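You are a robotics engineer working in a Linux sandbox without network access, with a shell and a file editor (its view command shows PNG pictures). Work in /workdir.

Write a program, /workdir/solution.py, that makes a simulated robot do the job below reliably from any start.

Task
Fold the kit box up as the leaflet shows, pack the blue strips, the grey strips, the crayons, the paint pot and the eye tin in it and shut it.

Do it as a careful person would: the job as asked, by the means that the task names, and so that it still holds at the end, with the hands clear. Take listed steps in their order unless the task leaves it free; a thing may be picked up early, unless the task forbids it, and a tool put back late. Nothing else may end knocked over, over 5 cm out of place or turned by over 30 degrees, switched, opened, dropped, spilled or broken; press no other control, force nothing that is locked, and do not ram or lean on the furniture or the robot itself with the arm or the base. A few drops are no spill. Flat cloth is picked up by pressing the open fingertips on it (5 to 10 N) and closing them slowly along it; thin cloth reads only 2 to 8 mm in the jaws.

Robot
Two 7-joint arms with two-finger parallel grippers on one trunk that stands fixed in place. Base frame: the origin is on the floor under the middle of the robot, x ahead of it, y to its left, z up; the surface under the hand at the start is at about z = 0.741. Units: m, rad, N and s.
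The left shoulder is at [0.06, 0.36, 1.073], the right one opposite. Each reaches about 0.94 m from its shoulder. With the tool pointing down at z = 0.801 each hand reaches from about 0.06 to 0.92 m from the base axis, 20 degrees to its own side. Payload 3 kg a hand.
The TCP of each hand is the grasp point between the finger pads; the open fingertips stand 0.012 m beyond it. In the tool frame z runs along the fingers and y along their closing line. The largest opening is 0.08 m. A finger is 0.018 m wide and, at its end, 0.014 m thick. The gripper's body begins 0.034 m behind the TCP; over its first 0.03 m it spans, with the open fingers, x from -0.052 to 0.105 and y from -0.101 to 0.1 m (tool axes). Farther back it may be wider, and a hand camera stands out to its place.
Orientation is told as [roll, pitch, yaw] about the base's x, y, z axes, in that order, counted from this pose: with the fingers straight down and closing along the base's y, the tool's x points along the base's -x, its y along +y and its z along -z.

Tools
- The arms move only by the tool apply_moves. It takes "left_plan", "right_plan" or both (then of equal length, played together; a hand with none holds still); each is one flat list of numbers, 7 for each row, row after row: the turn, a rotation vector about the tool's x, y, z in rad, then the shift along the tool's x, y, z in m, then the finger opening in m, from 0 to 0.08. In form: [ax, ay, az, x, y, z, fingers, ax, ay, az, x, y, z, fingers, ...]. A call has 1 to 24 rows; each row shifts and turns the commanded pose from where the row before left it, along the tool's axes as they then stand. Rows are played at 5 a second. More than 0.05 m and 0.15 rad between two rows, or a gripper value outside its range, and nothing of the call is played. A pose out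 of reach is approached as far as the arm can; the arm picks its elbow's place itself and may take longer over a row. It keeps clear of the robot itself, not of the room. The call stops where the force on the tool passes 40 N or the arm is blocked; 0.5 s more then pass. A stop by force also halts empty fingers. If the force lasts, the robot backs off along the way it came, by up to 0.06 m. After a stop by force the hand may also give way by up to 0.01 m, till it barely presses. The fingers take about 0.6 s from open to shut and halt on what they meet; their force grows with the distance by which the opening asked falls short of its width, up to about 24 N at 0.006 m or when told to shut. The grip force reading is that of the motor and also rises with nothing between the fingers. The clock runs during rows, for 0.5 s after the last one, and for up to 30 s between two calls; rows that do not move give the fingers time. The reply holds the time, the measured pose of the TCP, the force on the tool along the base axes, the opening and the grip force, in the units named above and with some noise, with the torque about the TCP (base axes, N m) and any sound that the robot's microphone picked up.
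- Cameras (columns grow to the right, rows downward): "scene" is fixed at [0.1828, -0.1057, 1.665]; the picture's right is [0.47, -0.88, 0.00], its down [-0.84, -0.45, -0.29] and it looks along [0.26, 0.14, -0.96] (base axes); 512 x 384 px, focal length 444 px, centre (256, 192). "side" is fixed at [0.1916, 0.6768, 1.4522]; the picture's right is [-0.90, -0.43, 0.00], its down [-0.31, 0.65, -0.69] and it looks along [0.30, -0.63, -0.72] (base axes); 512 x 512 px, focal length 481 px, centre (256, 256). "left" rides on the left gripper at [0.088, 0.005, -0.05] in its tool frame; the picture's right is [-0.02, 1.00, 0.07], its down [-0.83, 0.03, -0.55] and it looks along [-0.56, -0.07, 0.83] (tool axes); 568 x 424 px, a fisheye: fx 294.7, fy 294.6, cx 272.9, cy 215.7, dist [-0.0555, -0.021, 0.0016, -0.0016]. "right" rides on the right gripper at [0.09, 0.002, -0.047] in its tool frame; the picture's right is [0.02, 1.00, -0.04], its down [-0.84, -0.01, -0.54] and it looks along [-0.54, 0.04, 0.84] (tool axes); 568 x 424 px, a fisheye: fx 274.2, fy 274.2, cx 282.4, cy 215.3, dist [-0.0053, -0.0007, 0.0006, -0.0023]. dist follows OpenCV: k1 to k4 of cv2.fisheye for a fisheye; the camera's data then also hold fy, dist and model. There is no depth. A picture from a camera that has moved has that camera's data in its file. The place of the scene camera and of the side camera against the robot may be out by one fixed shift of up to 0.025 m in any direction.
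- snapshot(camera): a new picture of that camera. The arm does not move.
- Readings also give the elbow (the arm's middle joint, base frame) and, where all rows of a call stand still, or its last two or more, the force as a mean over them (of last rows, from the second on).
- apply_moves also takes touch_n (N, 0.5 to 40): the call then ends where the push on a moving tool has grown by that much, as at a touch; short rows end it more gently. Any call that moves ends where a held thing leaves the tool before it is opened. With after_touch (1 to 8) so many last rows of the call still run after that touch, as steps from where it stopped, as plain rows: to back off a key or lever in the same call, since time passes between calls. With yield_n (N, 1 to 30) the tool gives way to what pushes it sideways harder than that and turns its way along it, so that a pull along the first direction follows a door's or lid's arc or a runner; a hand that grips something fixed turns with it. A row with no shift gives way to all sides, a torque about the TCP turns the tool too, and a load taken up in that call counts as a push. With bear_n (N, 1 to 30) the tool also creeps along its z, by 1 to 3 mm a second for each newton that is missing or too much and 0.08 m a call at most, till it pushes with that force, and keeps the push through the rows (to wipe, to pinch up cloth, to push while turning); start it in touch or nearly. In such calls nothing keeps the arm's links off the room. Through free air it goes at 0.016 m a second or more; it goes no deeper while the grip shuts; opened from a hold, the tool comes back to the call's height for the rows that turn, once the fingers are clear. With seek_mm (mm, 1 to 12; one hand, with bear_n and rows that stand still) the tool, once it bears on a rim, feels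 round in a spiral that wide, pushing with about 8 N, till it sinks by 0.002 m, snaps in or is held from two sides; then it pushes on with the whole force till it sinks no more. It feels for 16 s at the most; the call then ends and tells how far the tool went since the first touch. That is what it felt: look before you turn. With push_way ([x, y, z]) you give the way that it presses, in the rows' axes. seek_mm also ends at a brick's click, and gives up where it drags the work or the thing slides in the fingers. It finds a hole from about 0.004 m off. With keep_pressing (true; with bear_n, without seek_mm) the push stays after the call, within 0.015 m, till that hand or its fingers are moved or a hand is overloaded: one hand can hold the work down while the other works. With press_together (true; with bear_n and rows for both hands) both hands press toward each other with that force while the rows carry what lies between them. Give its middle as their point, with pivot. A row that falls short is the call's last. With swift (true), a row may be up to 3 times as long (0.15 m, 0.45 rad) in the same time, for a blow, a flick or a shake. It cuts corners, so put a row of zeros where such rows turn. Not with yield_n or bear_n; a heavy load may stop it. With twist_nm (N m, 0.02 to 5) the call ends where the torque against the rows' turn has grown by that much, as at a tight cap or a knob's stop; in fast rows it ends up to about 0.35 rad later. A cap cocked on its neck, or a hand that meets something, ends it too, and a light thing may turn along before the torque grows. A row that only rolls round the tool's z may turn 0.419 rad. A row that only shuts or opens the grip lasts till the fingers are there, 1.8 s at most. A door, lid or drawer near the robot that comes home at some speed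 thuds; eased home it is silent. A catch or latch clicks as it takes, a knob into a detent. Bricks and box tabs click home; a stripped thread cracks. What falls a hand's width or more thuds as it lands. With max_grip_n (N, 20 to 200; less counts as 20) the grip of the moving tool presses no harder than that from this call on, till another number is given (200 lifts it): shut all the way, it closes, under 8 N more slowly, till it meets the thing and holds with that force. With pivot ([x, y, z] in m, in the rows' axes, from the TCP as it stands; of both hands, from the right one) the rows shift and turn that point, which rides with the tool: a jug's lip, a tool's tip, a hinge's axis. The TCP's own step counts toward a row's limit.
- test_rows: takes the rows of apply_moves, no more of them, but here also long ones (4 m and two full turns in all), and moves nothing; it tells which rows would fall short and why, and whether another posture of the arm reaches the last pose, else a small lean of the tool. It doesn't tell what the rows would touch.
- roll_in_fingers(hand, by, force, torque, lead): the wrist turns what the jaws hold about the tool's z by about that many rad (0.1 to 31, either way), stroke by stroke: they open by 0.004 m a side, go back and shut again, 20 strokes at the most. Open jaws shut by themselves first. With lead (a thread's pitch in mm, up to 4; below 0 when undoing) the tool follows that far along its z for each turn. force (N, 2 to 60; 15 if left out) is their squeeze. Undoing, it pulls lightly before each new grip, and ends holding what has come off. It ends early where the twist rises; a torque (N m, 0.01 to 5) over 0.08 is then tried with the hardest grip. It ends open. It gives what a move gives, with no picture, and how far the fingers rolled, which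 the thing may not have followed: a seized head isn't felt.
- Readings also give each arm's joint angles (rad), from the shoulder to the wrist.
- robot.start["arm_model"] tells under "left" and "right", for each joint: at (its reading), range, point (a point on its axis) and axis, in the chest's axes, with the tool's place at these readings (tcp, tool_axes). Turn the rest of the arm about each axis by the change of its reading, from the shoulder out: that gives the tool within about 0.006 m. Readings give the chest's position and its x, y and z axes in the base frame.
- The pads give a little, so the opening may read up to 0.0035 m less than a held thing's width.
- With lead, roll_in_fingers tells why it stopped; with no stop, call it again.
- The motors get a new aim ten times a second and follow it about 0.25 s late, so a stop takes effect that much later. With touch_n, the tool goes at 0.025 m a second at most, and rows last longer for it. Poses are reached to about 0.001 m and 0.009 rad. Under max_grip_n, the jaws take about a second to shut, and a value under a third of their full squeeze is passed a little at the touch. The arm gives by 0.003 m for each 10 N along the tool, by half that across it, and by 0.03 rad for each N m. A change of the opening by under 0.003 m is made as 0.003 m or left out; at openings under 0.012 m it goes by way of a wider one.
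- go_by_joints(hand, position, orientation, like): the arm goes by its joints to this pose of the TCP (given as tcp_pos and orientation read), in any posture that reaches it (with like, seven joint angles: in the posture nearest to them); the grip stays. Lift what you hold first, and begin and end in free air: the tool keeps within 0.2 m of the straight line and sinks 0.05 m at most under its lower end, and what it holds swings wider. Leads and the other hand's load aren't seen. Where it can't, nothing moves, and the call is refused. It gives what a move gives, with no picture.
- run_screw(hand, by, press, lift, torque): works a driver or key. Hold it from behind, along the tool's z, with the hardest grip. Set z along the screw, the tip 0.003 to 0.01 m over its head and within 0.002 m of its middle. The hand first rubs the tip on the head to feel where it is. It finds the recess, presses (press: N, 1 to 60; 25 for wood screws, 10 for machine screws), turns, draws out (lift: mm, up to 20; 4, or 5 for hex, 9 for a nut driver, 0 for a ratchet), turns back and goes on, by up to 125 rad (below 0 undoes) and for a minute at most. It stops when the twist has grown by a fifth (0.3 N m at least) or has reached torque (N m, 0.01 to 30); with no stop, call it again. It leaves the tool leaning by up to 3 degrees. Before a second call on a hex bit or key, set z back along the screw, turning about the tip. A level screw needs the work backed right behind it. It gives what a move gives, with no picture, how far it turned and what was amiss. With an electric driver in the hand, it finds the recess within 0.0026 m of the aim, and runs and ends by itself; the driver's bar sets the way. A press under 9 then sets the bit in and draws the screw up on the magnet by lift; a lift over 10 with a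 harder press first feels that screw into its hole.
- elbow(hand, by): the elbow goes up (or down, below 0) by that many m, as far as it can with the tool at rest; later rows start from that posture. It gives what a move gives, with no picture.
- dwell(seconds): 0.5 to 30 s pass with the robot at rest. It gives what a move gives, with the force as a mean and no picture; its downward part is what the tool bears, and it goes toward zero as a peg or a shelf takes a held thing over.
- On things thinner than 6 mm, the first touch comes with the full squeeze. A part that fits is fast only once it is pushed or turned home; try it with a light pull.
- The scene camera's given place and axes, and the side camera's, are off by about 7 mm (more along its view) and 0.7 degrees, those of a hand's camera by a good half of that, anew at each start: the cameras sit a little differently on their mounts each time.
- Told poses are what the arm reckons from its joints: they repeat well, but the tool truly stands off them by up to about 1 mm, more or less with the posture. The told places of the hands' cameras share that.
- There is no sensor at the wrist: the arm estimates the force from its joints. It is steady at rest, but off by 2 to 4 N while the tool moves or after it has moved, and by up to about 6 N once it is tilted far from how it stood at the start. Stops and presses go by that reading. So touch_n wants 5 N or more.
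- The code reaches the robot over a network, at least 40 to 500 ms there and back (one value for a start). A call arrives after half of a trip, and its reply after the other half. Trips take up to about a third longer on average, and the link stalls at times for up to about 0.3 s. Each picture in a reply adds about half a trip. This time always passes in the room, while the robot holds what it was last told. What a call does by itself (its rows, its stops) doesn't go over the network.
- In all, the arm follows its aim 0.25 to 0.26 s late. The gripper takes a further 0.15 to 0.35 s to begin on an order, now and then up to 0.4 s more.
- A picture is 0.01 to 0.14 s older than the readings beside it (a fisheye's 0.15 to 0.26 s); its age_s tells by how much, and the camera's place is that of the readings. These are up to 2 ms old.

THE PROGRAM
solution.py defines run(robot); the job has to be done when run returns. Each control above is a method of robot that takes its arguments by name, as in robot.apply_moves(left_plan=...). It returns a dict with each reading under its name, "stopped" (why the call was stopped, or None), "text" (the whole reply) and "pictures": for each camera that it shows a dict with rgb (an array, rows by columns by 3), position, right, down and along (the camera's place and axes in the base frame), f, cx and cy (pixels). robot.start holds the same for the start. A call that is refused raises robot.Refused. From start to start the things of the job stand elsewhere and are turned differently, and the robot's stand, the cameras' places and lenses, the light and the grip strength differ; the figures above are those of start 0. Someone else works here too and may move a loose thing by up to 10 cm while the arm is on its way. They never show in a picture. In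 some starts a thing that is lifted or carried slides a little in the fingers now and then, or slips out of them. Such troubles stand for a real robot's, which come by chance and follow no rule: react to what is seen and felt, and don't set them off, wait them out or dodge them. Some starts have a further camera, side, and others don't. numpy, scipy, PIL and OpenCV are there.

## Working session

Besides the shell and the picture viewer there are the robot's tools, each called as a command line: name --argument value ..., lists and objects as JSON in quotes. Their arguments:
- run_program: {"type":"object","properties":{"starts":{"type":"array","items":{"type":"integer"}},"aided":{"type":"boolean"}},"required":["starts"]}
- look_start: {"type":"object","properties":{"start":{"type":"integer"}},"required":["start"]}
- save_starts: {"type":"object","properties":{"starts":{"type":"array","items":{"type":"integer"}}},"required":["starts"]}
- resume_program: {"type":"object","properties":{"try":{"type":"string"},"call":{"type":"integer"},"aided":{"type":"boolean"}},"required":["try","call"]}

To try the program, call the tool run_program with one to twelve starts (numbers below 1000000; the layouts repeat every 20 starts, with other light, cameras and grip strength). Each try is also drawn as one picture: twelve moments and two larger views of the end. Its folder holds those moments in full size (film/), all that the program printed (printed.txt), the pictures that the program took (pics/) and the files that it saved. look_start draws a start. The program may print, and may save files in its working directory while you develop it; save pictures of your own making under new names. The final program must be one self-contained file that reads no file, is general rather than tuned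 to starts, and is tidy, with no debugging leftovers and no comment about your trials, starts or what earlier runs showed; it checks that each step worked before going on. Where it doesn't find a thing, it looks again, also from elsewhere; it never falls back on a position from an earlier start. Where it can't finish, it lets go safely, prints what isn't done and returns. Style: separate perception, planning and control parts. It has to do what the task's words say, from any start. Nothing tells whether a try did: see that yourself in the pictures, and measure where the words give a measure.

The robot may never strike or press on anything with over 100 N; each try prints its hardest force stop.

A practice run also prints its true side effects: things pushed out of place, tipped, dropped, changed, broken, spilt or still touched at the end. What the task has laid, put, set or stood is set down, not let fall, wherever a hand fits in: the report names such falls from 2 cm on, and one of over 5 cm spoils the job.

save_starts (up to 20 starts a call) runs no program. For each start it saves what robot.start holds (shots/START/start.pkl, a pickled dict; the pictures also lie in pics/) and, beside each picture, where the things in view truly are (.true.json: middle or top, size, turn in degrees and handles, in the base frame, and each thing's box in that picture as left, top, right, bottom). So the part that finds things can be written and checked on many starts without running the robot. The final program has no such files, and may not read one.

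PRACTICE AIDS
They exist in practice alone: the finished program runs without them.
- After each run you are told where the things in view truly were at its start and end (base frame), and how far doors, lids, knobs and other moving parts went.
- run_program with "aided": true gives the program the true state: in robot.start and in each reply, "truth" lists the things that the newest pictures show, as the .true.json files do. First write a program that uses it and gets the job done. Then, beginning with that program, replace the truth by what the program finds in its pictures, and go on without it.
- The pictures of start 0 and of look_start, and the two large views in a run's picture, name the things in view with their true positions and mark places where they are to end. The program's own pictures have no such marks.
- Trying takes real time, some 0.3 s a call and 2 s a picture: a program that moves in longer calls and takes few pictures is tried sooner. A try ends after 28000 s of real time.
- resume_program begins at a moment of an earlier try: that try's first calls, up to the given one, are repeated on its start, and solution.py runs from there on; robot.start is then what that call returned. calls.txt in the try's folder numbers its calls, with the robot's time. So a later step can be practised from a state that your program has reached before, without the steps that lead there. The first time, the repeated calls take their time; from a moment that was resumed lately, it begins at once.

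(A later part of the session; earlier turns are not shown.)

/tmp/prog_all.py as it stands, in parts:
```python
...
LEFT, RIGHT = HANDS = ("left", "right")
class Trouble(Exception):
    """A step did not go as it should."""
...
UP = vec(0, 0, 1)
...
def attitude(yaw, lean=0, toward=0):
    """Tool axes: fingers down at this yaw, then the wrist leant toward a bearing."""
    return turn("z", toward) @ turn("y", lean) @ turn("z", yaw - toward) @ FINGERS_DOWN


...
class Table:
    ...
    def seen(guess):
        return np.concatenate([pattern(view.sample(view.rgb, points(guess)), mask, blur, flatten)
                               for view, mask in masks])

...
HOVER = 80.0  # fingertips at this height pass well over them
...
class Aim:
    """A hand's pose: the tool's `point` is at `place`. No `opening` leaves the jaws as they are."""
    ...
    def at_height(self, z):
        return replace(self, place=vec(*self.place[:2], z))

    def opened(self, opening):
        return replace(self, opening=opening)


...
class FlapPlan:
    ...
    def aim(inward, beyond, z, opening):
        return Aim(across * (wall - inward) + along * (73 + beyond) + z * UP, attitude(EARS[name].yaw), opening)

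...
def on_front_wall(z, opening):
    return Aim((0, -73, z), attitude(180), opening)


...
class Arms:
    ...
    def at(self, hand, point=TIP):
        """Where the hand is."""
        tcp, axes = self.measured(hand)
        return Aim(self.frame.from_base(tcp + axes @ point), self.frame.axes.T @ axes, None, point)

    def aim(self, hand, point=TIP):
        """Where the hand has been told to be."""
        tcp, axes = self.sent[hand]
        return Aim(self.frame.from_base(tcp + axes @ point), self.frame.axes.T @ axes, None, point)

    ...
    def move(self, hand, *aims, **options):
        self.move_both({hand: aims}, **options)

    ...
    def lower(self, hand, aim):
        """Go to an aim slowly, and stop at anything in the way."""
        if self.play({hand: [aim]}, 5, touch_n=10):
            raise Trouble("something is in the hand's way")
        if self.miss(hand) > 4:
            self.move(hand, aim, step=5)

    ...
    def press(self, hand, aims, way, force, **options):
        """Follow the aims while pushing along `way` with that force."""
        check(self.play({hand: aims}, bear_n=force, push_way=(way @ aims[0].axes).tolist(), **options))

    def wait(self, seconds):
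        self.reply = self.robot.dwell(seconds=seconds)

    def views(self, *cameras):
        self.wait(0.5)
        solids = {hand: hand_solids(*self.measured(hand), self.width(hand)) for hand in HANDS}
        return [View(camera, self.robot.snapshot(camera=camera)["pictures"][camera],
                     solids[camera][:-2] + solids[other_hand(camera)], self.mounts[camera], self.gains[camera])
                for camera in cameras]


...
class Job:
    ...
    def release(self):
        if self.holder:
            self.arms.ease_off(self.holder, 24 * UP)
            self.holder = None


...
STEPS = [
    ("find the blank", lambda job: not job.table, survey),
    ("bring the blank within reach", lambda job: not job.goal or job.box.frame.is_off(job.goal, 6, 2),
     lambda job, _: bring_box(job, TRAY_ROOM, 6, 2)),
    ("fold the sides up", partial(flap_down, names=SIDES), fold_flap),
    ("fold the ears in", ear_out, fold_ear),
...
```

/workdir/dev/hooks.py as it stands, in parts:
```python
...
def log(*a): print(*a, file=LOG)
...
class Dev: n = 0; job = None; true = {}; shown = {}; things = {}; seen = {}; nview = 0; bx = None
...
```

```bash
cd /workdir; cat src/2_perception.py
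```

```text
# ------------------------------------------- perception: the box and the table

CONTRAST = 0.05  # a clear step in greenness between card and table
BACKDROP = 300  # how far the table is trusted to reach behind the box
MOUNT_DOUBT = [4, 4, 8, 0.4, 0.4, 0.4, 0.4]  # of a camera's shift, turn and blur


class View:
    """One picture of a hand camera, with the hands that may stand in its way."""

    def __init__(self, camera, picture, hands, mount, gain):
        self.camera, self.picture, self.hands, self.mount = camera, picture, hands, mount
        self.rgb = np.asarray(picture["rgb"], np.float32)
        red, green, blue = np.moveaxis(np.log(cv2.GaussianBlur(self.rgb, (0, 0), 0.7) + 8), 2, 0)
        light = cv2.GaussianBlur(self.rgb, (0, 0), 1).max(2)
        self.burnt = np.clip((light - 238) / 12, 0, 1)  # overexposed pixels lose their hue; they count as card
        self.brightness, self.brownness = green, red - 1.3 * blue
        self.greenness = gain * (green - 0.65 * red - 0.35 * blue) - 0.07 * self.burnt
        self.greenness[cv2.erode(light, np.ones((5, 5), np.uint8)) < 22] = np.nan
        self.told_axes = np.stack([picture[k] for k in ("right", "down", "along")], 1)

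    @property
    def eye(self):
        return 1000 * np.asarray(self.picture["position"]) + self.told_axes @ self.mount[:3]

    @property
    def axes(self):
        return self.told_axes @ Rotation.from_rotvec(np.radians(self.mount[3:6])).as_matrix()

    def project(self, points):
        lens = self.picture
        x, y, z = np.moveaxis((points - self.eye) @ self.axes, -1, 0)
        radius = np.hypot(x, y) + 1e-9
        angle = np.arctan2(radius, z)
        if lens.get("model") == "fisheye":
            spread = angle * np.polyval([*lens["dist"][::-1], 1], angle ** 2)
        else:
            spread = np.tan(angle)
        scale = np.where(angle < 1.3, spread, 10) / radius
        return lens["cx"] + lens["f"] * scale * x - 0.5, lens["cy"] + lens.get("fy", lens["f"]) * scale * y - 0.5

    def sample(self, image, points):
        """The image's values at a 2-D array of points in space; NaN out of sight."""
        if not points.size:
            return np.zeros(points.shape[:-1] + image.shape[2:])
        columns, rows = (a.astype(np.float32) for a in self.project(points))
        return cv2.remap(image, columns, rows, cv2.INTER_LINEAR, borderValue=(np.nan,) * 3)


def silhouette(view, box):
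    """Points where the box's outline should show against the table, their outward normals and their panels."""
    eye, parts = view.eye, []
    for name, (axes, origin) in box.placements().items():
        points, directions = RIMS[name][0] @ axes.T + origin, RIMS[name][1] @ axes.T
        across = np.cross(unit(points - eye), directions)
        broadside = np.linalg.norm(across, axis=1) > 0.35
        for normals in (unit(across[broadside]), -unit(across[broadside])):
            face = np.sign(normals @ axes[:, 2])[:, None] * axes[:, 2] * CARD / 2
            parts.append((points[broadside] + face, normals, np.full(len(normals), name, object)))
    points, normals, names = (np.concatenate(part) for part in zip(*parts))
    solids = box.solids()

    def cardness(rays):
        """0 for the table, 2 for card, and 1 for an outer face that takes on the table's hue."""
        distances, undersides = trace(solids, eye, rays)
        return 2 * np.isfinite(distances) - (undersides[:, 2] < 0.5)

    free = np.isfinite(view.sample(view.greenness, np.stack([points - 4 * normals, points + 4 * normals]))).all(0)
    rays, heights = points - eye, points[:, 2] - box.frame.origin[2]
    free &= heights * np.hypot(*rays.T[:2]) < -BACKDROP * rays[:, 2]
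    for margin in (0.6, 3, 6):
        inside, outside = rays[free] - 0.6 * normals[free], rays[free] + margin * normals[free]
        free[free] = (cardness(outside) < cardness(inside)) & ~rays_hit(view.hands, eye, outside)
    return points[free], normals[free], names[free]


def edge_offsets(view, points, normals, reach):
    """How far along each normal the card gives way to the table, how clearly (0 to 1), and the glare there.

    Blur lets the brighter side of an edge look larger, in proportion to that glare.
    """
    offsets = np.linspace(-reach - 2, reach + 2, 49)
    pitch = offsets[1] - offsets[0]
    lines = points[:, None] + offsets[:, None] * normals[:, None]
    beside = unit(np.cross(normals, points - view.eye))[:, None]
    profile = np.mean([view.sample(view.greenness, lines + k * beside) for k in (-1.3, 0, 1.3)], 0)
    slope = np.nan_to_num(ndimage.gaussian_filter1d(profile, 0.8 / pitch, axis=1, order=1, mode="nearest"))
    peak = offsets[np.where(np.abs(offsets) <= reach, slope, -1).argmax(1)]
    step = slope * (np.abs(offsets - peak[:, None]) <= 2)
    weight = np.maximum(step, 0) ** 2 + 1e-12
    clearness = np.clip(step.sum(1) / CONTRAST * 2 - 0.7, 0, 1) * np.isfinite(profile).all(1)
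    inside, outside = view.sample(view.brightness, points + (peak + [[-3], [3]])[..., None] * normals)
    glare = np.nan_to_num(inside - outside) * np.linalg.norm(points - view.eye, axis=1) / view.picture["f"]
    return (weight * offsets).sum(1) / weight.sum(1) - (1 + view.mount[6]) * glare, clearness, glare


def search_box(views, box, span, swing, pitch):
    """The pose on a grid round the box's last one that best puts card inside and table outside."""
    steps = np.arange(-span, span + 0.1, pitch)
    shifts = np.array([(x, y, 0) for x in steps for y in steps])
    yaws = np.arange(-swing, swing + 0.1, pitch / 2.5)
    score = np.zeros((len(yaws), len(shifts))) - 1e-3 * np.linalg.norm(shifts, axis=1)
    for view in views:
        points, normals, _ = (part[::3] for part in silhouette(view, box))
        for row, yaw in enumerate(yaws):
            outside, inside = (
                view.sample(view.greenness, box.frame.origin + shifts[:, None]
                            + (points + side * normals - box.frame.origin) @ turn("z", yaw).T)
                for side in (pitch, -pitch))
            score[row] += np.nansum(np.clip((outside - inside) / (1.5 * CONTRAST), -1, 1), 1)
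    row, column = np.unravel_index(score.argmax(), score.shape)
    return box.moved(shifts[column], yaws[row])


Fit = namedtuple("Fit", "box agreeing share doubt")


def fit_box(views, box, creases=(), height=False, mounts=False, reaches=(5, 3, 2, 2)):
    """Fit the box's outline to the pictures by robust least squares.

    Free are its place and yaw, the folds of `creases` and, on request, the
    table's height and the cameras' mounts (which are corrected in place).
    """
    mount_of = {view.camera: view.mount for view in views} if mounts else {}
    sigma = np.r_[20, 20, 20 if height else 1e-4, 10, [8] * len(creases), MOUNT_DOUBT * len(mount_of)]
    total = np.concatenate([np.zeros(4 + len(creases)), *mount_of.values()])
    for reach in reaches:
        rows, misses, clearness = [np.zeros((0, len(sigma)))], [[]], [[]]
        where, visible = box.placements(), 1
        for view in views:
            points, normals, names = silhouette(view, box)
            if not len(points):
                continue
            columns = [normals, np.radians(np.cross(points - box.frame.origin, normals) @ UP)]
            for crease in creases:
                (axes, origin), (point, axis) = where[crease], crease_line(crease)
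                lever = np.cross(points - origin - axes @ point, normals) @ (axes @ axis)
                columns.append(np.radians(lever) * [hangs_on(name, crease) for name in names])
            offset, clear, glare = edge_offsets(view, points, normals, reach)
            mounting = np.c_[-normals @ view.axes, np.radians(np.cross(normals, points - view.eye)) @ view.axes, glare]
            columns += [mounting * (camera == view.camera) for camera in mount_of]
            rows.append(np.column_stack(columns))
            misses.append(offset)
            clearness.append(clear)
            visible += np.sum(view.sample(view.burnt, points[None] + 4 * normals) < 0.5)
        rows, misses, clearness = (np.concatenate(part) for part in (rows, misses, clearness))
        change = np.zeros(len(sigma))
        for scale in np.geomspace(reach, 0.2 * reach, 6):
            weight = clearness / (1 + ((misses - rows @ change) / scale) ** 2) ** 2
            normal = rows.T @ (rows * weight[:, None]) + np.diag(sigma ** -2)
            change = np.linalg.solve(normal, rows.T @ (weight * misses) - total / sigma ** 2)
        total += change
        box = box.moved(change[:3], change[3])
        box = box.folded({name: box.fold(name) + by for name, by in zip(creases, change[4:])})
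        for mount, by in zip(mount_of.values(), change[4 + len(creases):].reshape(-1, len(MOUNT_DOUBT))):
            mount += by
    agreeing = int(np.sum((clearness > 0.3) & (np.abs(misses - rows @ change) < 1)))
    doubt = dict(zip(("x", "y", "z", "yaw", *creases), np.sqrt(np.diag(np.linalg.inv(normal)))))
    return Fit(box, agreeing, agreeing / visible, doubt)


def astride_outline(view, box, distance):
    """Pairs of points, that far outside and inside the box's outline."""
    points, normals, _ = silhouette(view, box)
    return np.stack([points + distance * normals, points - distance * normals])


def colour_gain(view, box):
    """The factor that gives a camera with pale colours the usual contrast between card and table."""
    pairs = astride_outline(view, box, 7)
    steps = np.subtract(*view.sample(view.greenness, pairs))[view.sample(view.burnt, pairs).max(0) == 0]
    return 1 / np.clip(np.nanmedian(steps) / (1.3 * CONTRAST), 0.5, 1) if len(steps) > 30 else 1


def table_threshold(view, box):
    """The greenness that parts the table from card and paper in this picture, taken round the box."""
    pairs = astride_outline(view, box, 5)
    outside, inside = view.sample(view.greenness, pairs)
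    seen = outside - inside > CONTRAST / 2
    contrast = np.where(view.sample(view.burnt, pairs)[1] > 0, CONTRAST, outside - inside)
    return np.median(outside[seen]) - np.median(contrast[seen]) / 2 if seen.sum() >= 10 else np.nan


def judge_folds(views, box, choices):
    """The box with that choice of folds which the pictures bear out best."""
    thresholds = [table_threshold(view, box) for view in views]

    def evidence(folds):
        total = -0.01 * sum(abs(angle - box.fold(name)) for name, angle in folds.items())
        for view, threshold in zip(views, thresholds):
            outside, inside = view.sample(view.greenness, astride_outline(view, box.folded(folds), 2.5))
            step = np.clip((outside - inside) / CONTRAST, -1, 1)
            total += np.nansum(step) - 2 * np.sum((inside > threshold) & (step < 0.4))
        return total

    return box.folded(max(choices, key=evidence))


def ear_fold(views, box, name):
    """How far an ear of an upright side has stayed folded, by the brown line of its cut upper edge."""
    views = [view for view in views if view.camera == RIGHT or "back" in name]
    edge = np.linspace(*np.c_[PANELS[name].outline[1:3], [CARD / 2] * 2], 30)[8:]
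    across = edge + np.arange(-8, 9)[:, None, None] * UP

    def ridge(angle):
        axes, origin = box.folded({name: angle}).placements()[name]
        profiles = np.array([view.sample(view.brownness, origin + across @ axes.T).mean(1) for view in views])
        beside = np.maximum(profiles[:, :4].min(1), profiles[:, -4:].min(1))
        return np.nansum(np.maximum(profiles[:, 7:10].mean(1) - beside, 0))

    angles = range(-24, 130 if box.fold(name) > 50 else 50, 2)
    return max(angles, key=lambda angle: ridge(angle) - abs(angle - box.fold(name)) / 1400)


def find_box(views, box, unsure):
    """Find the box at or round its last pose, and measure the `unsure` folds, each among its given angles."""
    def settled(guess):
        guess = fit_box(views, guess, reaches=(8, 4)).box
        for name, angles in unsure.items():
            guess = judge_folds(views, guess, [{name: angle} for angle in angles])
        return fit_box(views, guess, list(unsure), reaches=(8, 5, 3, 2))

    fit = settled(box)
    for grid in ((15, 5, 5), (120, 16, 8)):
        elsewhere = search_box(views, box, *grid)
        if fit.box.frame.is_off(elsewhere.frame, 5, 3):
            other = settled(elsewhere)
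            if other.agreeing > 1.2 * fit.agreeing + 10:
                fit = other
    if fit.agreeing < 30 or fit.share < 0.25:
        raise Trouble("the box is not to be seen")
    return fit.box


def level_grid(x0, x1, y0, y1, z, pitch):
    x, y = np.meshgrid(np.arange(x0, x1, pitch), np.arange(y0, y1, pitch), indexing="ij")
    return np.stack([x, y, np.full(x.shape, z)], -1).astype(float)


class Table:
    """The table's near edge, and the outlines of what stands on it besides the box."""

    def __init__(self, views, box):
        z = box.frame.origin[2]
        lines = [(edge, slope) for edge in range(220, 370, 4) for slope in np.arange(-0.2, 0.2, 0.01)]
        self.edge, self.slope = max(lines, key=lambda line: self.step_across(views, *line, z))
        grid, votes = level_grid(200, 800, -400, 640, z, 4), []
        for view in views:
            green = view.sample(cv2.blur(view.greenness, (3, 3)), grid) - table_threshold(view, box)
            brown, usual = (view.sample(view.brownness, points) for points in (grid, astride_outline(view, box, 7)))
            hidden = rays_hit(view.hands, view.eye, (grid - view.eye).reshape(-1, 3)).reshape(green.shape)
            seen = np.isfinite(green) & ~hidden & (view.sample(view.burnt, grid) < 0.1)
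            bare = (green > 0) & (green < 2 * CONTRAST) & (np.abs(brown - np.nanmedian(usual)) < 0.45)
            votes.append(seen * np.where(bare, -1.5, 1))
        blank = rays_hit(box.solids(), view.eye, (grid - view.eye).reshape(-1, 3)).reshape(green.shape)
        taken = ndimage.binary_opening((sum(votes) > 0) & ~blank & (self.overhang(grid) < -15), np.ones((7, 7)))
        self.obstacles = grid[taken & ~ndimage.binary_erosion(taken)]

    @staticmethod
    def step_across(views, edge, slope, z):
        pairs = vec(*([(edge + slope * y + side, y, z) for y in range(-300, 600, 20)] for side in (6, -6)))
        return sum(np.nansum(np.clip(np.subtract(*view.sample(view.greenness, pairs)) / CONTRAST, -1, 1))
                   for view in views)

    def overhang(self, points):
        return self.edge + self.slope * points[..., 1] - points[..., 0]
```

```bash
cd /workdir; cat src/6_control.py
```

```text
# ----------------------------------------------------------- control: the arms

class Arms:
    """Moves the hands along aims that are given in `frame`, and takes their pictures."""

    def __init__(self, robot):
        self.robot, self.reply = robot, robot.start
        self.model = robot.start["arm_model"]
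        self.chest = 1000 * np.array(robot.start["chest position"])
        self.shoulders = {hand: self.chest + 1000 * np.array(self.model[hand]["point"][0]) for hand in HANDS}
        self.frame = Frame(vec(0, 0, 0))
        self.sent = {hand: self.measured(hand) for hand in HANDS}
        self.opening = {hand: min(self.width(hand), 80) for hand in HANDS}
        self.mounts, self.gains = {}, {}

    def reset_cameras(self):
        for camera in HANDS:
            self.mounts[camera], self.gains[camera] = np.zeros(len(MOUNT_DOUBT)), 1

    def measured(self, hand):
        axes = Rotation.from_euler("xyz", self.reply[f"{hand}_orientation"]).as_matrix() @ FINGERS_DOWN
        return 1000 * np.array(self.reply[f"{hand}_tcp_pos"]), axes

    def at(self, hand, point=TIP):
        """Where the hand is."""
        tcp, axes = self.measured(hand)
        return Aim(self.frame.from_base(tcp + axes @ point), self.frame.axes.T @ axes, None, point)

    def aim(self, hand, point=TIP):
        """Where the hand has been told to be."""
        tcp, axes = self.sent[hand]
        return Aim(self.frame.from_base(tcp + axes @ point), self.frame.axes.T @ axes, None, point)

    def force(self, hand):
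        return self.reply[f"{hand}_force"] @ self.frame.axes

    def width(self, hand):
        return 1000 * self.reply[f"{hand}_grip_width"]

    def in_base(self, aim):
        axes = self.frame.axes @ aim.axes
        return self.frame.to_base(aim.place) - axes @ aim.point, axes

    def from_base(self, aim):
        return replace(aim, place=self.frame.from_base(aim.place), axes=self.frame.axes.T @ aim.axes)

    def play(self, ways, step=30.0, **options):
        """Play equally long lists of aims, one for each hand; return why that stopped early, if it did."""
        rows = {hand: [] for hand in ways}
        for aims in zip(*ways.values()):
            legs = {}
            for hand, aim in zip(ways, aims):
                (tcp, axes), goal = self.sent[hand], self.in_base(aim)
                legs[hand] = axes, Rotation.from_matrix(axes.T @ goal[1]).as_rotvec(), goal[0] - tcp
                self.sent[hand] = goal
                if aim.opening is not None:
                    self.opening[hand] = np.clip(aim.opening, 0, 80)
            count = 1 + int(max(max(np.linalg.norm(twist) / 0.123, np.linalg.norm(shift) / (step + 1e-3))
                                for _, twist, shift in legs.values()))
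            for hand, (axes, twist, shift) in legs.items():
                for k in range(count):
                    stride = shift / count @ axes @ Rotation.from_rotvec(twist * k / count).as_matrix()
                    rows[hand].append([*twist / count, *stride / 1000, self.opening[hand] / 1000])
        for first in range(0, len(rows[hand]), 24):
            plans = {f"{hand}_plan": np.ravel(rows[hand][first:first + 24]).tolist() for hand in ways}
            self.reply = self.robot.apply_moves(**plans, **options)
            if self.reply["stopped"]:
                break
        if self.reply["stopped"] or "bear_n" in options:
            self.sent.update({hand: self.measured(hand) for hand in ways})
        return self.reply["stopped"]

    def miss(self, hand):
        return np.linalg.norm(self.at(hand).place - self.aim(hand).place)

    def move_both(self, ways, step=30.0, slack=4.0):
        """Follow the aims against little resistance, and make sure of arriving."""
        for _ in range(3):
            stopped = check(self.play(ways, step))
            misses = {hand: self.miss(hand) for hand in ways}
            for hand in ways:
                if np.linalg.norm(self.force(hand)) < 9:
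                    self.sent[hand] = blend(self.sent[hand], self.measured(hand), 1 if misses[hand] > 1.5 else 0.4)
            if max(misses.values()) < slack and not stopped:
                return
            ways = {hand: aims[-1:] for hand, aims in ways.items()}
        raise Trouble("a hand did not get to where it was sent")

    def move(self, hand, *aims, **options):
        self.move_both({hand: aims}, **options)

    def push(self, hand, aims):
        """Go from aim to aim against card that may hold the hand short of them."""
        for aim in aims:
            for _ in range(3):
                if not check(self.play({hand: [aim]}, 4)):
                    break

    def shift(self, hand, shift, **options):
        self.move(hand, self.aim(hand).shifted(shift), **options)

    def swing(self, hand, aim):
        """Go through free air by the joints, ending with the elbow out."""
        tcp, axes = self.in_base(aim)
        like = elbow_out_posture(self.model[hand], hand, tcp - self.chest, axes)
        try:
            self.reply = self.robot.go_by_joints(
                hand=hand, position=(tcp / 1000).tolist(), like=like.tolist(),
                orientation=Rotation.from_matrix(axes @ FINGERS_DOWN).as_euler("xyz").tolist())
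            self.sent[hand] = self.measured(hand)
        except self.robot.Refused:
            self.move(hand, aim)

    def touch(self, hand, shift, step=1.0, force=5):
        """Feel the way along `shift`; tell whether the hand met something."""
        return bool(self.play({hand: [self.aim(hand).shifted(shift)]}, step, touch_n=force))

    def lower(self, hand, aim):
        """Go to an aim slowly, and stop at anything in the way."""
        if self.play({hand: [aim]}, 5, touch_n=10):
            raise Trouble("something is in the hand's way")
        if self.miss(hand) > 4:
            self.move(hand, aim, step=5)

    def ease_off(self, hand, shift, opening=None):
        """Move a hand from where it is, whether or not that gets stopped."""
        self.play({hand: [self.at(hand).shifted(shift).opened(opening)]}, 12)
        self.sent[hand] = self.measured(hand)

    def press(self, hand, aims, way, force, **options):
        """Follow the aims while pushing along `way` with that force."""
        check(self.play({hand: aims}, bear_n=force, push_way=(way @ aims[0].axes).tolist(), **options))

    def wait(self, seconds):
        self.reply = self.robot.dwell(seconds=seconds)

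    def views(self, *cameras):
        self.wait(0.5)
        solids = {hand: hand_solids(*self.measured(hand), self.width(hand)) for hand in HANDS}
        return [View(camera, self.robot.snapshot(camera=camera)["pictures"][camera],
                     solids[camera][:-2] + solids[other_hand(camera)], self.mounts[camera], self.gains[camera])
                for camera in cameras]


def check(stopped):
    """Any stop of a move means trouble, except one for card that slides out from between the fingers."""
    if stopped and "left the tool" not in stopped:
        raise Trouble(stopped)
    return stopped


def other_hand(hand):
    return LEFT if hand == RIGHT else RIGHT


def blend(pose, other, share):
    twist = Rotation.from_matrix(pose[1].T @ other[1]).as_rotvec()
    return pose[0] + share * (other[0] - pose[0]), pose[1] @ Rotation.from_rotvec(share * twist).as_matrix()
```

```bash
cd /workdir; grep -n "SEE\|stop\|Trouble" runs/082_start116/log.txt | head -30; tail -5 runs/082_start116/log.txt; cat dev/hooks.py
```

```text
4:  SEE start 82.2 96.9 0
12:  SEE tips 30 86.3 92.8 0
15:  SEE later 86.3 92.8 0
22:  SEE palm 30 87.0 92.1 0
25:  SEE later 87.0 92.1 0
#465 see<_t | r[-0.1,-72.4,80.3] F[0,0,1] g40.1
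#466 see<_t | r[0.2,-72.6,124.6] F[0,1,0] g79.9
  SEE later 87.0 92.1 0
FAILED end
== end 468 1210.9 {'WT': 87, 't': 65, 'IW': 92, 'FW': 89, 'fs': 89, 'ns': 89, 'ffe': 90, 'nfe': 90, 'nbe': 89, 'fbe': 88}


# ================= DEV HOOKS =================
import pickle, base64, zlib, sys, traceback, time
np.set_printoptions(suppress=True, linewidth=200, precision=1)
LOG = open('log.txt', 'w', buffering=1); JL = open('joints.txt', 'w', buffering=1)
def log(*a): print(*a, file=LOG)
TN = {'left side': 'near side', 'right side': 'far side', 'left front ear': 'near front ear', 'right front ear': 'far front ear', 'left back ear': 'near back ear',
      'right back ear': 'far back ear', 'left lid wing': 'near wing', 'right lid wing': 'far wing', 'lid flap': 'tuck'}
def short(n): return {'front wall': 'FW', 'back wall': 'BW', 'inner wall': 'IW', 'wall top': 'WT'}.get(n) or ''.join(w[0] for w in n.split())
class Dev: n = 0; job = None; true = {}; shown = {}; things = {}; seen = {}; nview = 0; bx = None
def true_frame():
    t = Dev.things.get('kit box')
    if t: return Frame(np.array(t['centre']) * 1000 - (0, 0, 1.5), t['yaw'])
def callers():
    f = sys._getframe(2); out = []
    while f and f.f_code.co_name != 'run':
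        if f.f_code.co_name not in ('play', 'move_both', 'move', 'call', 'wrapped', '<listcomp>', '<lambda>', 'attempt'): out.append(f.f_code.co_name)
        f = f.f_back
    return '<'.join(out[:2])
class Proxy:
    def __init__(s, r): s.r = r; s.start = r.start; s.Refused = r.Refused; s.note(r.start)
    def note(s, rep):
        for t in rep.get('truth') or []:
            Dev.things[t['name']] = t; Dev.seen[t['name']] = Dev.n
            if 'now' in t: Dev.true[TN.get(t['name'][8:], t['name'][8:])] = t['now']
    def __getattr__(s, name):
        def call(**kw):
            try: rep = getattr(s.r, name)(**kw)
            except s.Refused as e: log('REFUSED', name, callers(), str(e)[:200]); raise
            Dev.n += 1; s.note(rep); F = Dev.job.arms.frame
            out = [f'#{Dev.n} {callers()}']
            hs = [h for h in HANDS if h + '_plan' in kw or kw.get('hand') == h]
            for h in hs:
                R = Rotation.from_euler('xyz', rep[h + '_orientation']).as_matrix() @ FINGERS_DOWN
                out.append(f"{h[0]}{F.from_base(np.array(rep[h + '_tcp_pos']) * 1000 + R @ TIP).round(1).tolist()} F{(rep[h + '_force'] @ F.axes).round().astype(int).tolist()} g{rep[h + '_grip_width'] * 1000:.1f}".replace(', ', ','))
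            h = Dev.job.holder
            if h and h not in hs and hs: out.append(f"H{(rep[h + '_force'] @ F.axes).round().astype(int).tolist()}".replace(', ', ','))
            a = {k: v for k, v in Dev.true.items() if abs(v - Dev.shown.get(k, 0)) > 1.5}; Dev.shown.update(a)
            if a: out.append(' '.join(f'{short(k)}={v:.0f}' for k, v in sorted(a.items())))
            T = true_frame()
            if T and (Dev.bx is None or np.linalg.norm(T.origin - Dev.bx.origin) > 1.6 or abs(T.yaw - Dev.bx.yaw) > 1.5):
                Dev.bx = T; out.append(f'box{F.from_base(T.origin).round().astype(int).tolist()} y{T.yaw - F.yaw:.0f}')
            for k in KINDS:
                t = Dev.things.get(k); c = t and np.r_[F.from_base(np.array(t['centre']) * 1000), t['yaw'] - F.yaw, t.get('tilt', 0)]
                if t and np.abs(np.r_[np.array(t['centre']) * 1000, t.get('tilt', 0)] - Dev.shown.get(k, 0)).max() > 2.5:
                    if k in Dev.shown: out.append(f'{k.split()[0]}{c.round().astype(int).tolist()}'.replace(', ', ','))
                    Dev.shown[k] = np.r_[np.array(t['centre']) * 1000, t.get('tilt', 0)]
            if rep.get('stopped'): out.append(('STOP ' + str(rep['stopped']).split('; the commanded')[0].split(' (the readings')[0].split(': ', 1)[-1]).replace('STOP the force on the tool changed by as much as was asked', 'touch'))
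            for ln in rep.get('text', '').split('\n'):
                if 'heard' in ln: out.append('SND ' + ln)
            if len(out) > 1: log(' | '.join(out))
            if 'left_joint angles' in rep: JL.write(repr([str(Dev.n), rep['left_joint angles'], rep['right_joint angles'], rep.get('stopped')]) + '\n')
            return rep
        return call
def plain(b): return (b.frame.origin, b.frame.yaw, dict(b.folds)) if b else None
_views = Arms.views
def views(s, *c):
    vs = _views(s, *c); T = true_frame()
    pickle.dump(dict(n=Dev.n, who=callers(), views=[(v.camera, dict(v.picture, rgb=cv2.imencode('.png', np.asarray(v.picture['rgb'], np.uint8))[1]), v.hands, v.mount.copy()) for v in vs],
                     gains=dict(s.gains), box=plain(Dev.job.box), true=T and (T.origin, T.yaw, dict(Dev.true)), things=dict(Dev.things)), open(f'look{Dev.n:03d}.pkl', 'wb'))
    return vs
Arms.views = views
_fit = fit_box
def fit_box(views, box, creases=(), **kw):
    f = _fit(views, box, creases, **kw); T = true_frame(); F = f.box.frame
    log(f'  FIT#{Dev.n} {F.origin} y{F.yaw:.1f} n{f.agreeing} {f.share:.2f}', f'err{F.from_base(T.origin)} {T.yaw - F.yaw:.1f}' if T else '',
        ' '.join(f'{short(k)}={f.box.fold(k):.0f}~{f.doubt[k]:.1f}' + (f'({Dev.true[k]:.0f})' if k in Dev.true else '') for k in creases),
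        *([v.mount for v in views[:2]] if kw.get('mounts') else []))
    return f
_best = best_frame
def best_frame(table, *a):
    f = _best(table, *a); log('  GOAL', f.origin, f.yaw, 'edge', round(table.edge), round(table.slope, 2)); return f
_print = print
def print(*a, **k):
    if 'file' in k: _print(*a, **k)
    else: _print('  SAY', *a, file=LOG)
RENAME = {'pack': 'pack the blue strips'}
_ft = fit_thing; _bm = best_match
def best_match(views, guesses, doubt, *more):
    global fit_thing
    fits = []
    def fit_thing(*a): fits.append(_ft(*a)); return fits[-1]
    x = _bm(views, guesses, doubt, *more); t = Dev.things.get(guesses[0].name); o = ''
    if x:
        o = f'{Dev.job.box.frame.from_base(x.top)} y{x.yaw:.0f} tilt{np.degrees(np.arccos(min(1, x.axes[2, 2]))):.0f}'
        if t: o += f" err{x.top - np.r_[t['centre'][:2], t['foot_top_z'][1]] * 1000} {wrap(x.yaw - t['yaw'], 180):.0f} L{x.size[0] - t['size'][0] * 1000:.1f}"
    log(f'  THING#{Dev.n} {guesses[0].name}', ' '.join(f'{l:.2f}' for _, l in fits), o); return x
def freeze(o):
    if isinstance(o, Room): return ('@name', [k for k, v in globals().items() if v is o][0])
    if isinstance(o, (Frame, Box, Table, Aim)) or type(o).__name__ in ('Thing', 'Board'): return ('@', type(o).__name__, freeze(vars(o)))
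    if isinstance(o, dict): return {k: freeze(v) for k, v in o.items()}
    return o
def thaw(o):
    if isinstance(o, tuple) and len(o) == 2 and isinstance(o[0], str) and o[0] == '@name': return globals()[o[1]]
    if isinstance(o, tuple) and len(o) == 3 and isinstance(o[0], str) and o[0] == '@':
        x = object.__new__(globals()[o[1]]); x.__dict__.update(thaw(o[2])); return x
    if isinstance(o, dict): return {k: thaw(v) for k, v in o.items()}
    return o
def run(robot):
    first = 0
    if STATE:
        st = pickle.loads(zlib.decompress(base64.b64decode(STATE))); Dev.n = st['n']
        robot.start.setdefault('arm_model', st['arms']['model']); robot.start.setdefault('chest position', st['arms']['chest'] / 1000)
        for k, v in st['arms']['reply'].items(): robot.start.setdefault(k, v)
    job = Dev.job = Job(Proxy(robot))
    steps = STEPS; names = [getattr(s, '__name__', None) or s[0] for s in steps]
    if STATE:
        vars(job).update(thaw(st['job'])); vars(job.arms).update(thaw(st['arms'])); first = names.index(RENAME.get(st['name'], st['name']))
        job.arms.gains = job.arms.gains or dict.fromkeys(HANDS, 1)
        job.packed = set(job.packed)
        job.arms.reply = robot.start
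        for h in HANDS:
            if job.arms.miss(h) > 6: job.arms.sent[h] = job.arms.measured(h); job.arms.opening[h] = job.arms.width(h)
        job.goal = job.goal or (job.box and first > 1 and job.box.frame) or None
    for i, step in list(enumerate(steps))[first:]:
        if names[i] == UNTIL: break
        a = {k: v for k, v in vars(job.arms).items() if k != 'robot'}; a['reply'] = {k: v for k, v in a['reply'].items() if k not in ('pictures', 'truth')}
        pickle.dump(dict(n=Dev.n, name=names[i], job=freeze({k: v for k, v in vars(job).items() if k != 'arms'}), arms=freeze(a)), open(f'state{i:02d}.pkl', 'wb'))
        log(f'== {i} {names[i]} call {Dev.n} t={job.arms.reply.get("t")}')
        try: (step if callable(step) else lambda: job.attempt(*step))()
        except Trouble as e: log('FAILED', e); _print('FAILED', names[i], e); break
        except Exception: log(traceback.format_exc()); _print('CRASH', names[i]); break
    log('== end', Dev.n, job.arms.reply.get('t'), {short(k): round(v) for k, v in Dev.true.items() if abs(v) > 2})
```

```bash
cd /workdir; cat runs/082_start116/log.txt; cat > dev/reseat.py <<'E'

def _t():
    job = Dev.job; arms = job.arms
    def see(tag):
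        job.release(); arms.move(RIGHT, arms.aim(RIGHT).at_height(HOVER).opened(40)); arms.move(RIGHT, Aim((0, -73, 125), attitude(180), 80)); arms.views(RIGHT)
        log('  SEE', tag, Dev.true['wall top'], Dev.true['inner wall'], Dev.n - Dev.seen['kit box wall top'])
    see('start')
    arms.move(RIGHT, on_front_wall(HOVER, 40), on_front_wall(60, 40)); arms.lower(RIGHT, on_front_wall(20, 40))
    arms.press(RIGHT, [arms.at(RIGHT).opened(14)] * 16, -UP, 30); arms.wait(20); see('palm 30')
    arms.wait(30); see('later')
    raise Trouble('end')
_t.__name__ = STEPS[7][0]; STEPS[7] = _t
E
./mk with=reseat 078_start116 7
```

```text
== 7 pack the blue strips call 435 t=1062.5
#436 see<_t | r[-0.4,-5.3,80.4] F[1,0,2] g39.8 | fbe=88 ffe=90 fs=89 FW=89 IW=97 nbe=89 nfe=90 ns=89 t=65 WT=82 | box[0, 0, -1] y0
#437 see<_t | r[0.4,-73.5,124.2] F[2,1,0] g79.9
  SEE start 82.2 96.9 0
#440 hold<_t | r[0.2,-72.7,108.3] F[1,0,1] g0.0
#441 lower<land | r[0.5,-72.9,54.1] F[0,1,2] g0.0
#442 touch<land | r[0.3,-72.6,50.9] F[0,1,3] g0.0 | touch
#443 press<bear_down | r[0.3,-71.3,49.9] F[-5,-6,30] g0.0 | IW=93 WT=88
#445 ease_off<release | r[0.0,-72.8,60.6] F[-1,1,0] g0.0
#446 see<_t | r[0.3,-72.6,80.1] F[1,0,1] g40.1
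#447 see<_t | r[-0.2,-72.8,125.9] F[1,1,-1] g79.9
  SEE tips 30 86.3 92.8 0
#451 see<_t | r[0.0,-72.7,79.9] F[0,1,1] g40.1
#452 see<_t | r[-0.3,-72.5,125.1] F[1,1,1] g79.9
  SEE later 86.3 92.8 0
#455 _t | r[0.1,-73.2,59.7] F[1,0,1] g40.1
#456 lower<_t | r[0.1,-73.3,20.3] F[1,2,2] g40.1
#457 press<_t | r[0.8,-71.7,3.7] F[-3,-6,31] g13.9
#459 see<_t | r[0.3,-73.0,67.3] F[1,-1,0] g40.1
#460 see<_t | r[0.9,-71.8,80.0] F[1,0,-1] g40.1
#461 see<_t | r[-0.2,-72.5,124.7] F[1,1,0] g79.9
  SEE palm 30 87.0 92.1 0
#465 see<_t | r[-0.1,-72.4,80.3] F[0,0,1] g40.1
#466 see<_t | r[0.2,-72.6,124.6] F[0,1,0] g79.9
  SEE later 87.0 92.1 0
FAILED end
== end 468 1210.9 {'WT': 87, 't': 65, 'IW': 92, 'FW': 89, 'fs': 89, 'ns': 89, 'ffe': 90, 'nfe': 90, 'nbe': 89, 'fbe': 88}
resume 078_start116 call 435 pack the blue strips
```

resume_program --try "078_start116" --call 435 --aided true

```text
start 116: the program ran to its end; ended at 1139 s after 18 calls; force stops 0; side effects: none; picture: runs/083_start116/film.png
truly, at the start (base frame, m): kit box middle [0.501, 0.221, 0.736], turned 27.0 degrees; blue strips middle [0.535, -0.115, 0.751], turned 106.0 degrees; kit box inside top [0.5, 0.223, 0.738], turned 27.0 degrees; grey strips middle [0.484, -0.13, 0.751], turned -84.0 degrees; crayons middle [0.355, -0.136, 0.752], turned 90.0 degrees; paint pot middle [0.418, -0.068, 0.759], turned 173.0 degrees; eye tin middle [0.412, -0.158, 0.752], turned -179.0 degrees; box leaflet middle [0.778, 0.164, 0.867], turned -91.0 degrees; kit box right front ear middle [0.64, 0.176, 0.736], turned to -0.0 degrees (shut 90.0, open 0.0); kit box right side middle [0.595, 0.268, 0.736], turned to 0.0 degrees (shut 90.0, open 0.0); kit box front wall middle [0.545, 0.131, 0.736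], turned to -0.0 degrees (shut 90.0, open 0.0); kit box wall top middle [0.557, 0.107, 0.736], turned to -0.0 degrees (shut 90.0, open 0.0); kit box inner wall middle [0.569, 0.084, 0.736], turned to 0.0 degrees (shut 90.0, open 0.0); kit box right back ear middle [0.55, 0.357, 0.736], turned to 0.0 degrees (shut 90.0, open 0.0); kit box back wall middle [0.456, 0.311, 0.736], turned to -0.0 degrees (shut 90.0, open 0.0); kit box left front ear middle [0.452, 0.083, 0.736], turned to -0.0 degrees (shut 90.0, open 0.0)
truly, at the end (base frame, m): kit box middle [0.455, 0.192, 0.736], turned 0.0 degrees; blue strips middle [0.535, -0.115, 0.751], turned 106.0 degrees; kit box inside top [0.455, 0.193, 0.738], turned 0.0 degrees; grey strips middle [0.484, -0.13, 0.751], turned -84.0 degrees; crayons middle [0.355, -0.136, 0.752], turned 90.0 degrees; paint pot middle [0.418, -0.068, 0.759], turned 173.0 degrees; eye tin middle [0.412, -0.158, 0.752], turned -179.0 degrees; kit box wall top middle [0.455, 0.118, 0.783], turned to 86.6 degrees (shut 90.0, open 0.0); kit box inner wall middle [0.455, 0.122, 0.76], turned to 92.5 degrees (shut 90.0, open 0.0); kit box front wall middle [0.455, 0.115, 0.76], turned to 89.4 degrees (shut 90.0, open 0.0); kit box right front ear middle [0.508, 0.118, 0.76], turned to 89.6 degrees (shut 90.0, open 0.0); kit box lid flap middle [0.455, 0.4, 0.885], turned to 65.1 degrees (shut 90.0, open 0.0); kit box left side middle [0.373, 0.192, 0.76], turned to 89.2 degrees (shut 90.0, open 0.0); kit box right side middle [0.537, 0.192, 0.76], turned to 89.2 degrees (shut 90.0, open 0.0); kit box left back ear middle [0.4, 0.265, 0.76], turned to 88.7 degrees (shut 90.0, open 0.0); kit box right back ear middle [0.51, 0.266, 0.76], turned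 to 87.5 degrees (shut 90.0, open 0.0)
truly, parts that move: kit box right front ear turns from 90 (shut) to 0 (open) degrees: -0 at the start, -0 to 90 on the way, 89.6 at the end; kit box right side turns from 90 (shut) to 0 (open) degrees: 0 at the start, 0 to 89.2 on the way, 89.2 at the end; kit box front wall turns from 90 (shut) to 0 (open) degrees: -0 at the start, -0 to 90.5 on the way, 89.4 at the end; kit box wall top turns from 90 (shut) to 0 (open) degrees: -0 at the start, -0 to 88.3 on the way, 86.6 at the end; kit box inner wall turns from 90 (shut) to 0 (open) degrees: 0 at the start, 0 to 96.9 on the way, 92.5 at the end; kit box right back ear turns from 90 (shut) to 0 (open) degrees: 0 at the start, 0 to 87.5 on the way, 87.5 at the end; kit box back wall turns from 90 (shut) to 0 (open) degrees: -0 at the start, -0 to 43.7 on the way, 43.7 at the end; kit box left front ear turns from 90 (shut) to 0 (open) degrees: -0 at the start, -0 to -0 on the way, -0 at the end
FAILED pack the blue strips end
```

```bash
cd /workdir; cat runs/083_start116/log.txt
```

```text
== 7 pack the blue strips call 435 t=1062.5
#436 see<_t | r[-0.5,-6.2,80.4] F[1,0,2] g39.8 | BW=44 fbe=88 fs=89 FW=89 IW=97 nbe=89 ns=89 t=65 WT=82 | box[0, 0, -1] y0
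#437 see<_t | r[1.0,-73.0,123.9] F[2,1,0] g79.9
#439 views<views | ffe=90
  SEE start 82.2 96.9 0
#440 _t | r[0.3,-73.0,59.8] F[1,-1,2] g39.8
#441 lower<_t | r[-0.3,-72.9,19.9] F[0,1,2] g39.8
#442 press<_t | r[-0.0,-70.4,3.7] F[-5,-6,29] g14.3 | IW=92 WT=88
#444 see<_t | r[-0.2,-72.7,67.4] F[0,2,-2] g40.1 | WT=87
#445 see<_t | r[0.3,-70.0,79.5] F[-1,1,-1] g40.1
#446 see<_t | r[0.1,-72.5,125.2] F[1,1,0] g79.9
  SEE palm 30 86.6 92.5 0
#450 see<_t | r[-0.3,-72.5,80.2] F[0,3,2] g40.1
#451 see<_t | r[-0.3,-73.5,125.2] F[1,0,-1] g79.9
  SEE later 86.6 92.5 0
FAILED end
== end 453 1138.7 {'WT': 87, 't': 65, 'IW': 92, 'FW': 89, 'fs': 89, 'ns': 89, 'nbe': 89, 'fbe': 88, 'BW': 44, 'ffe': 90}
```

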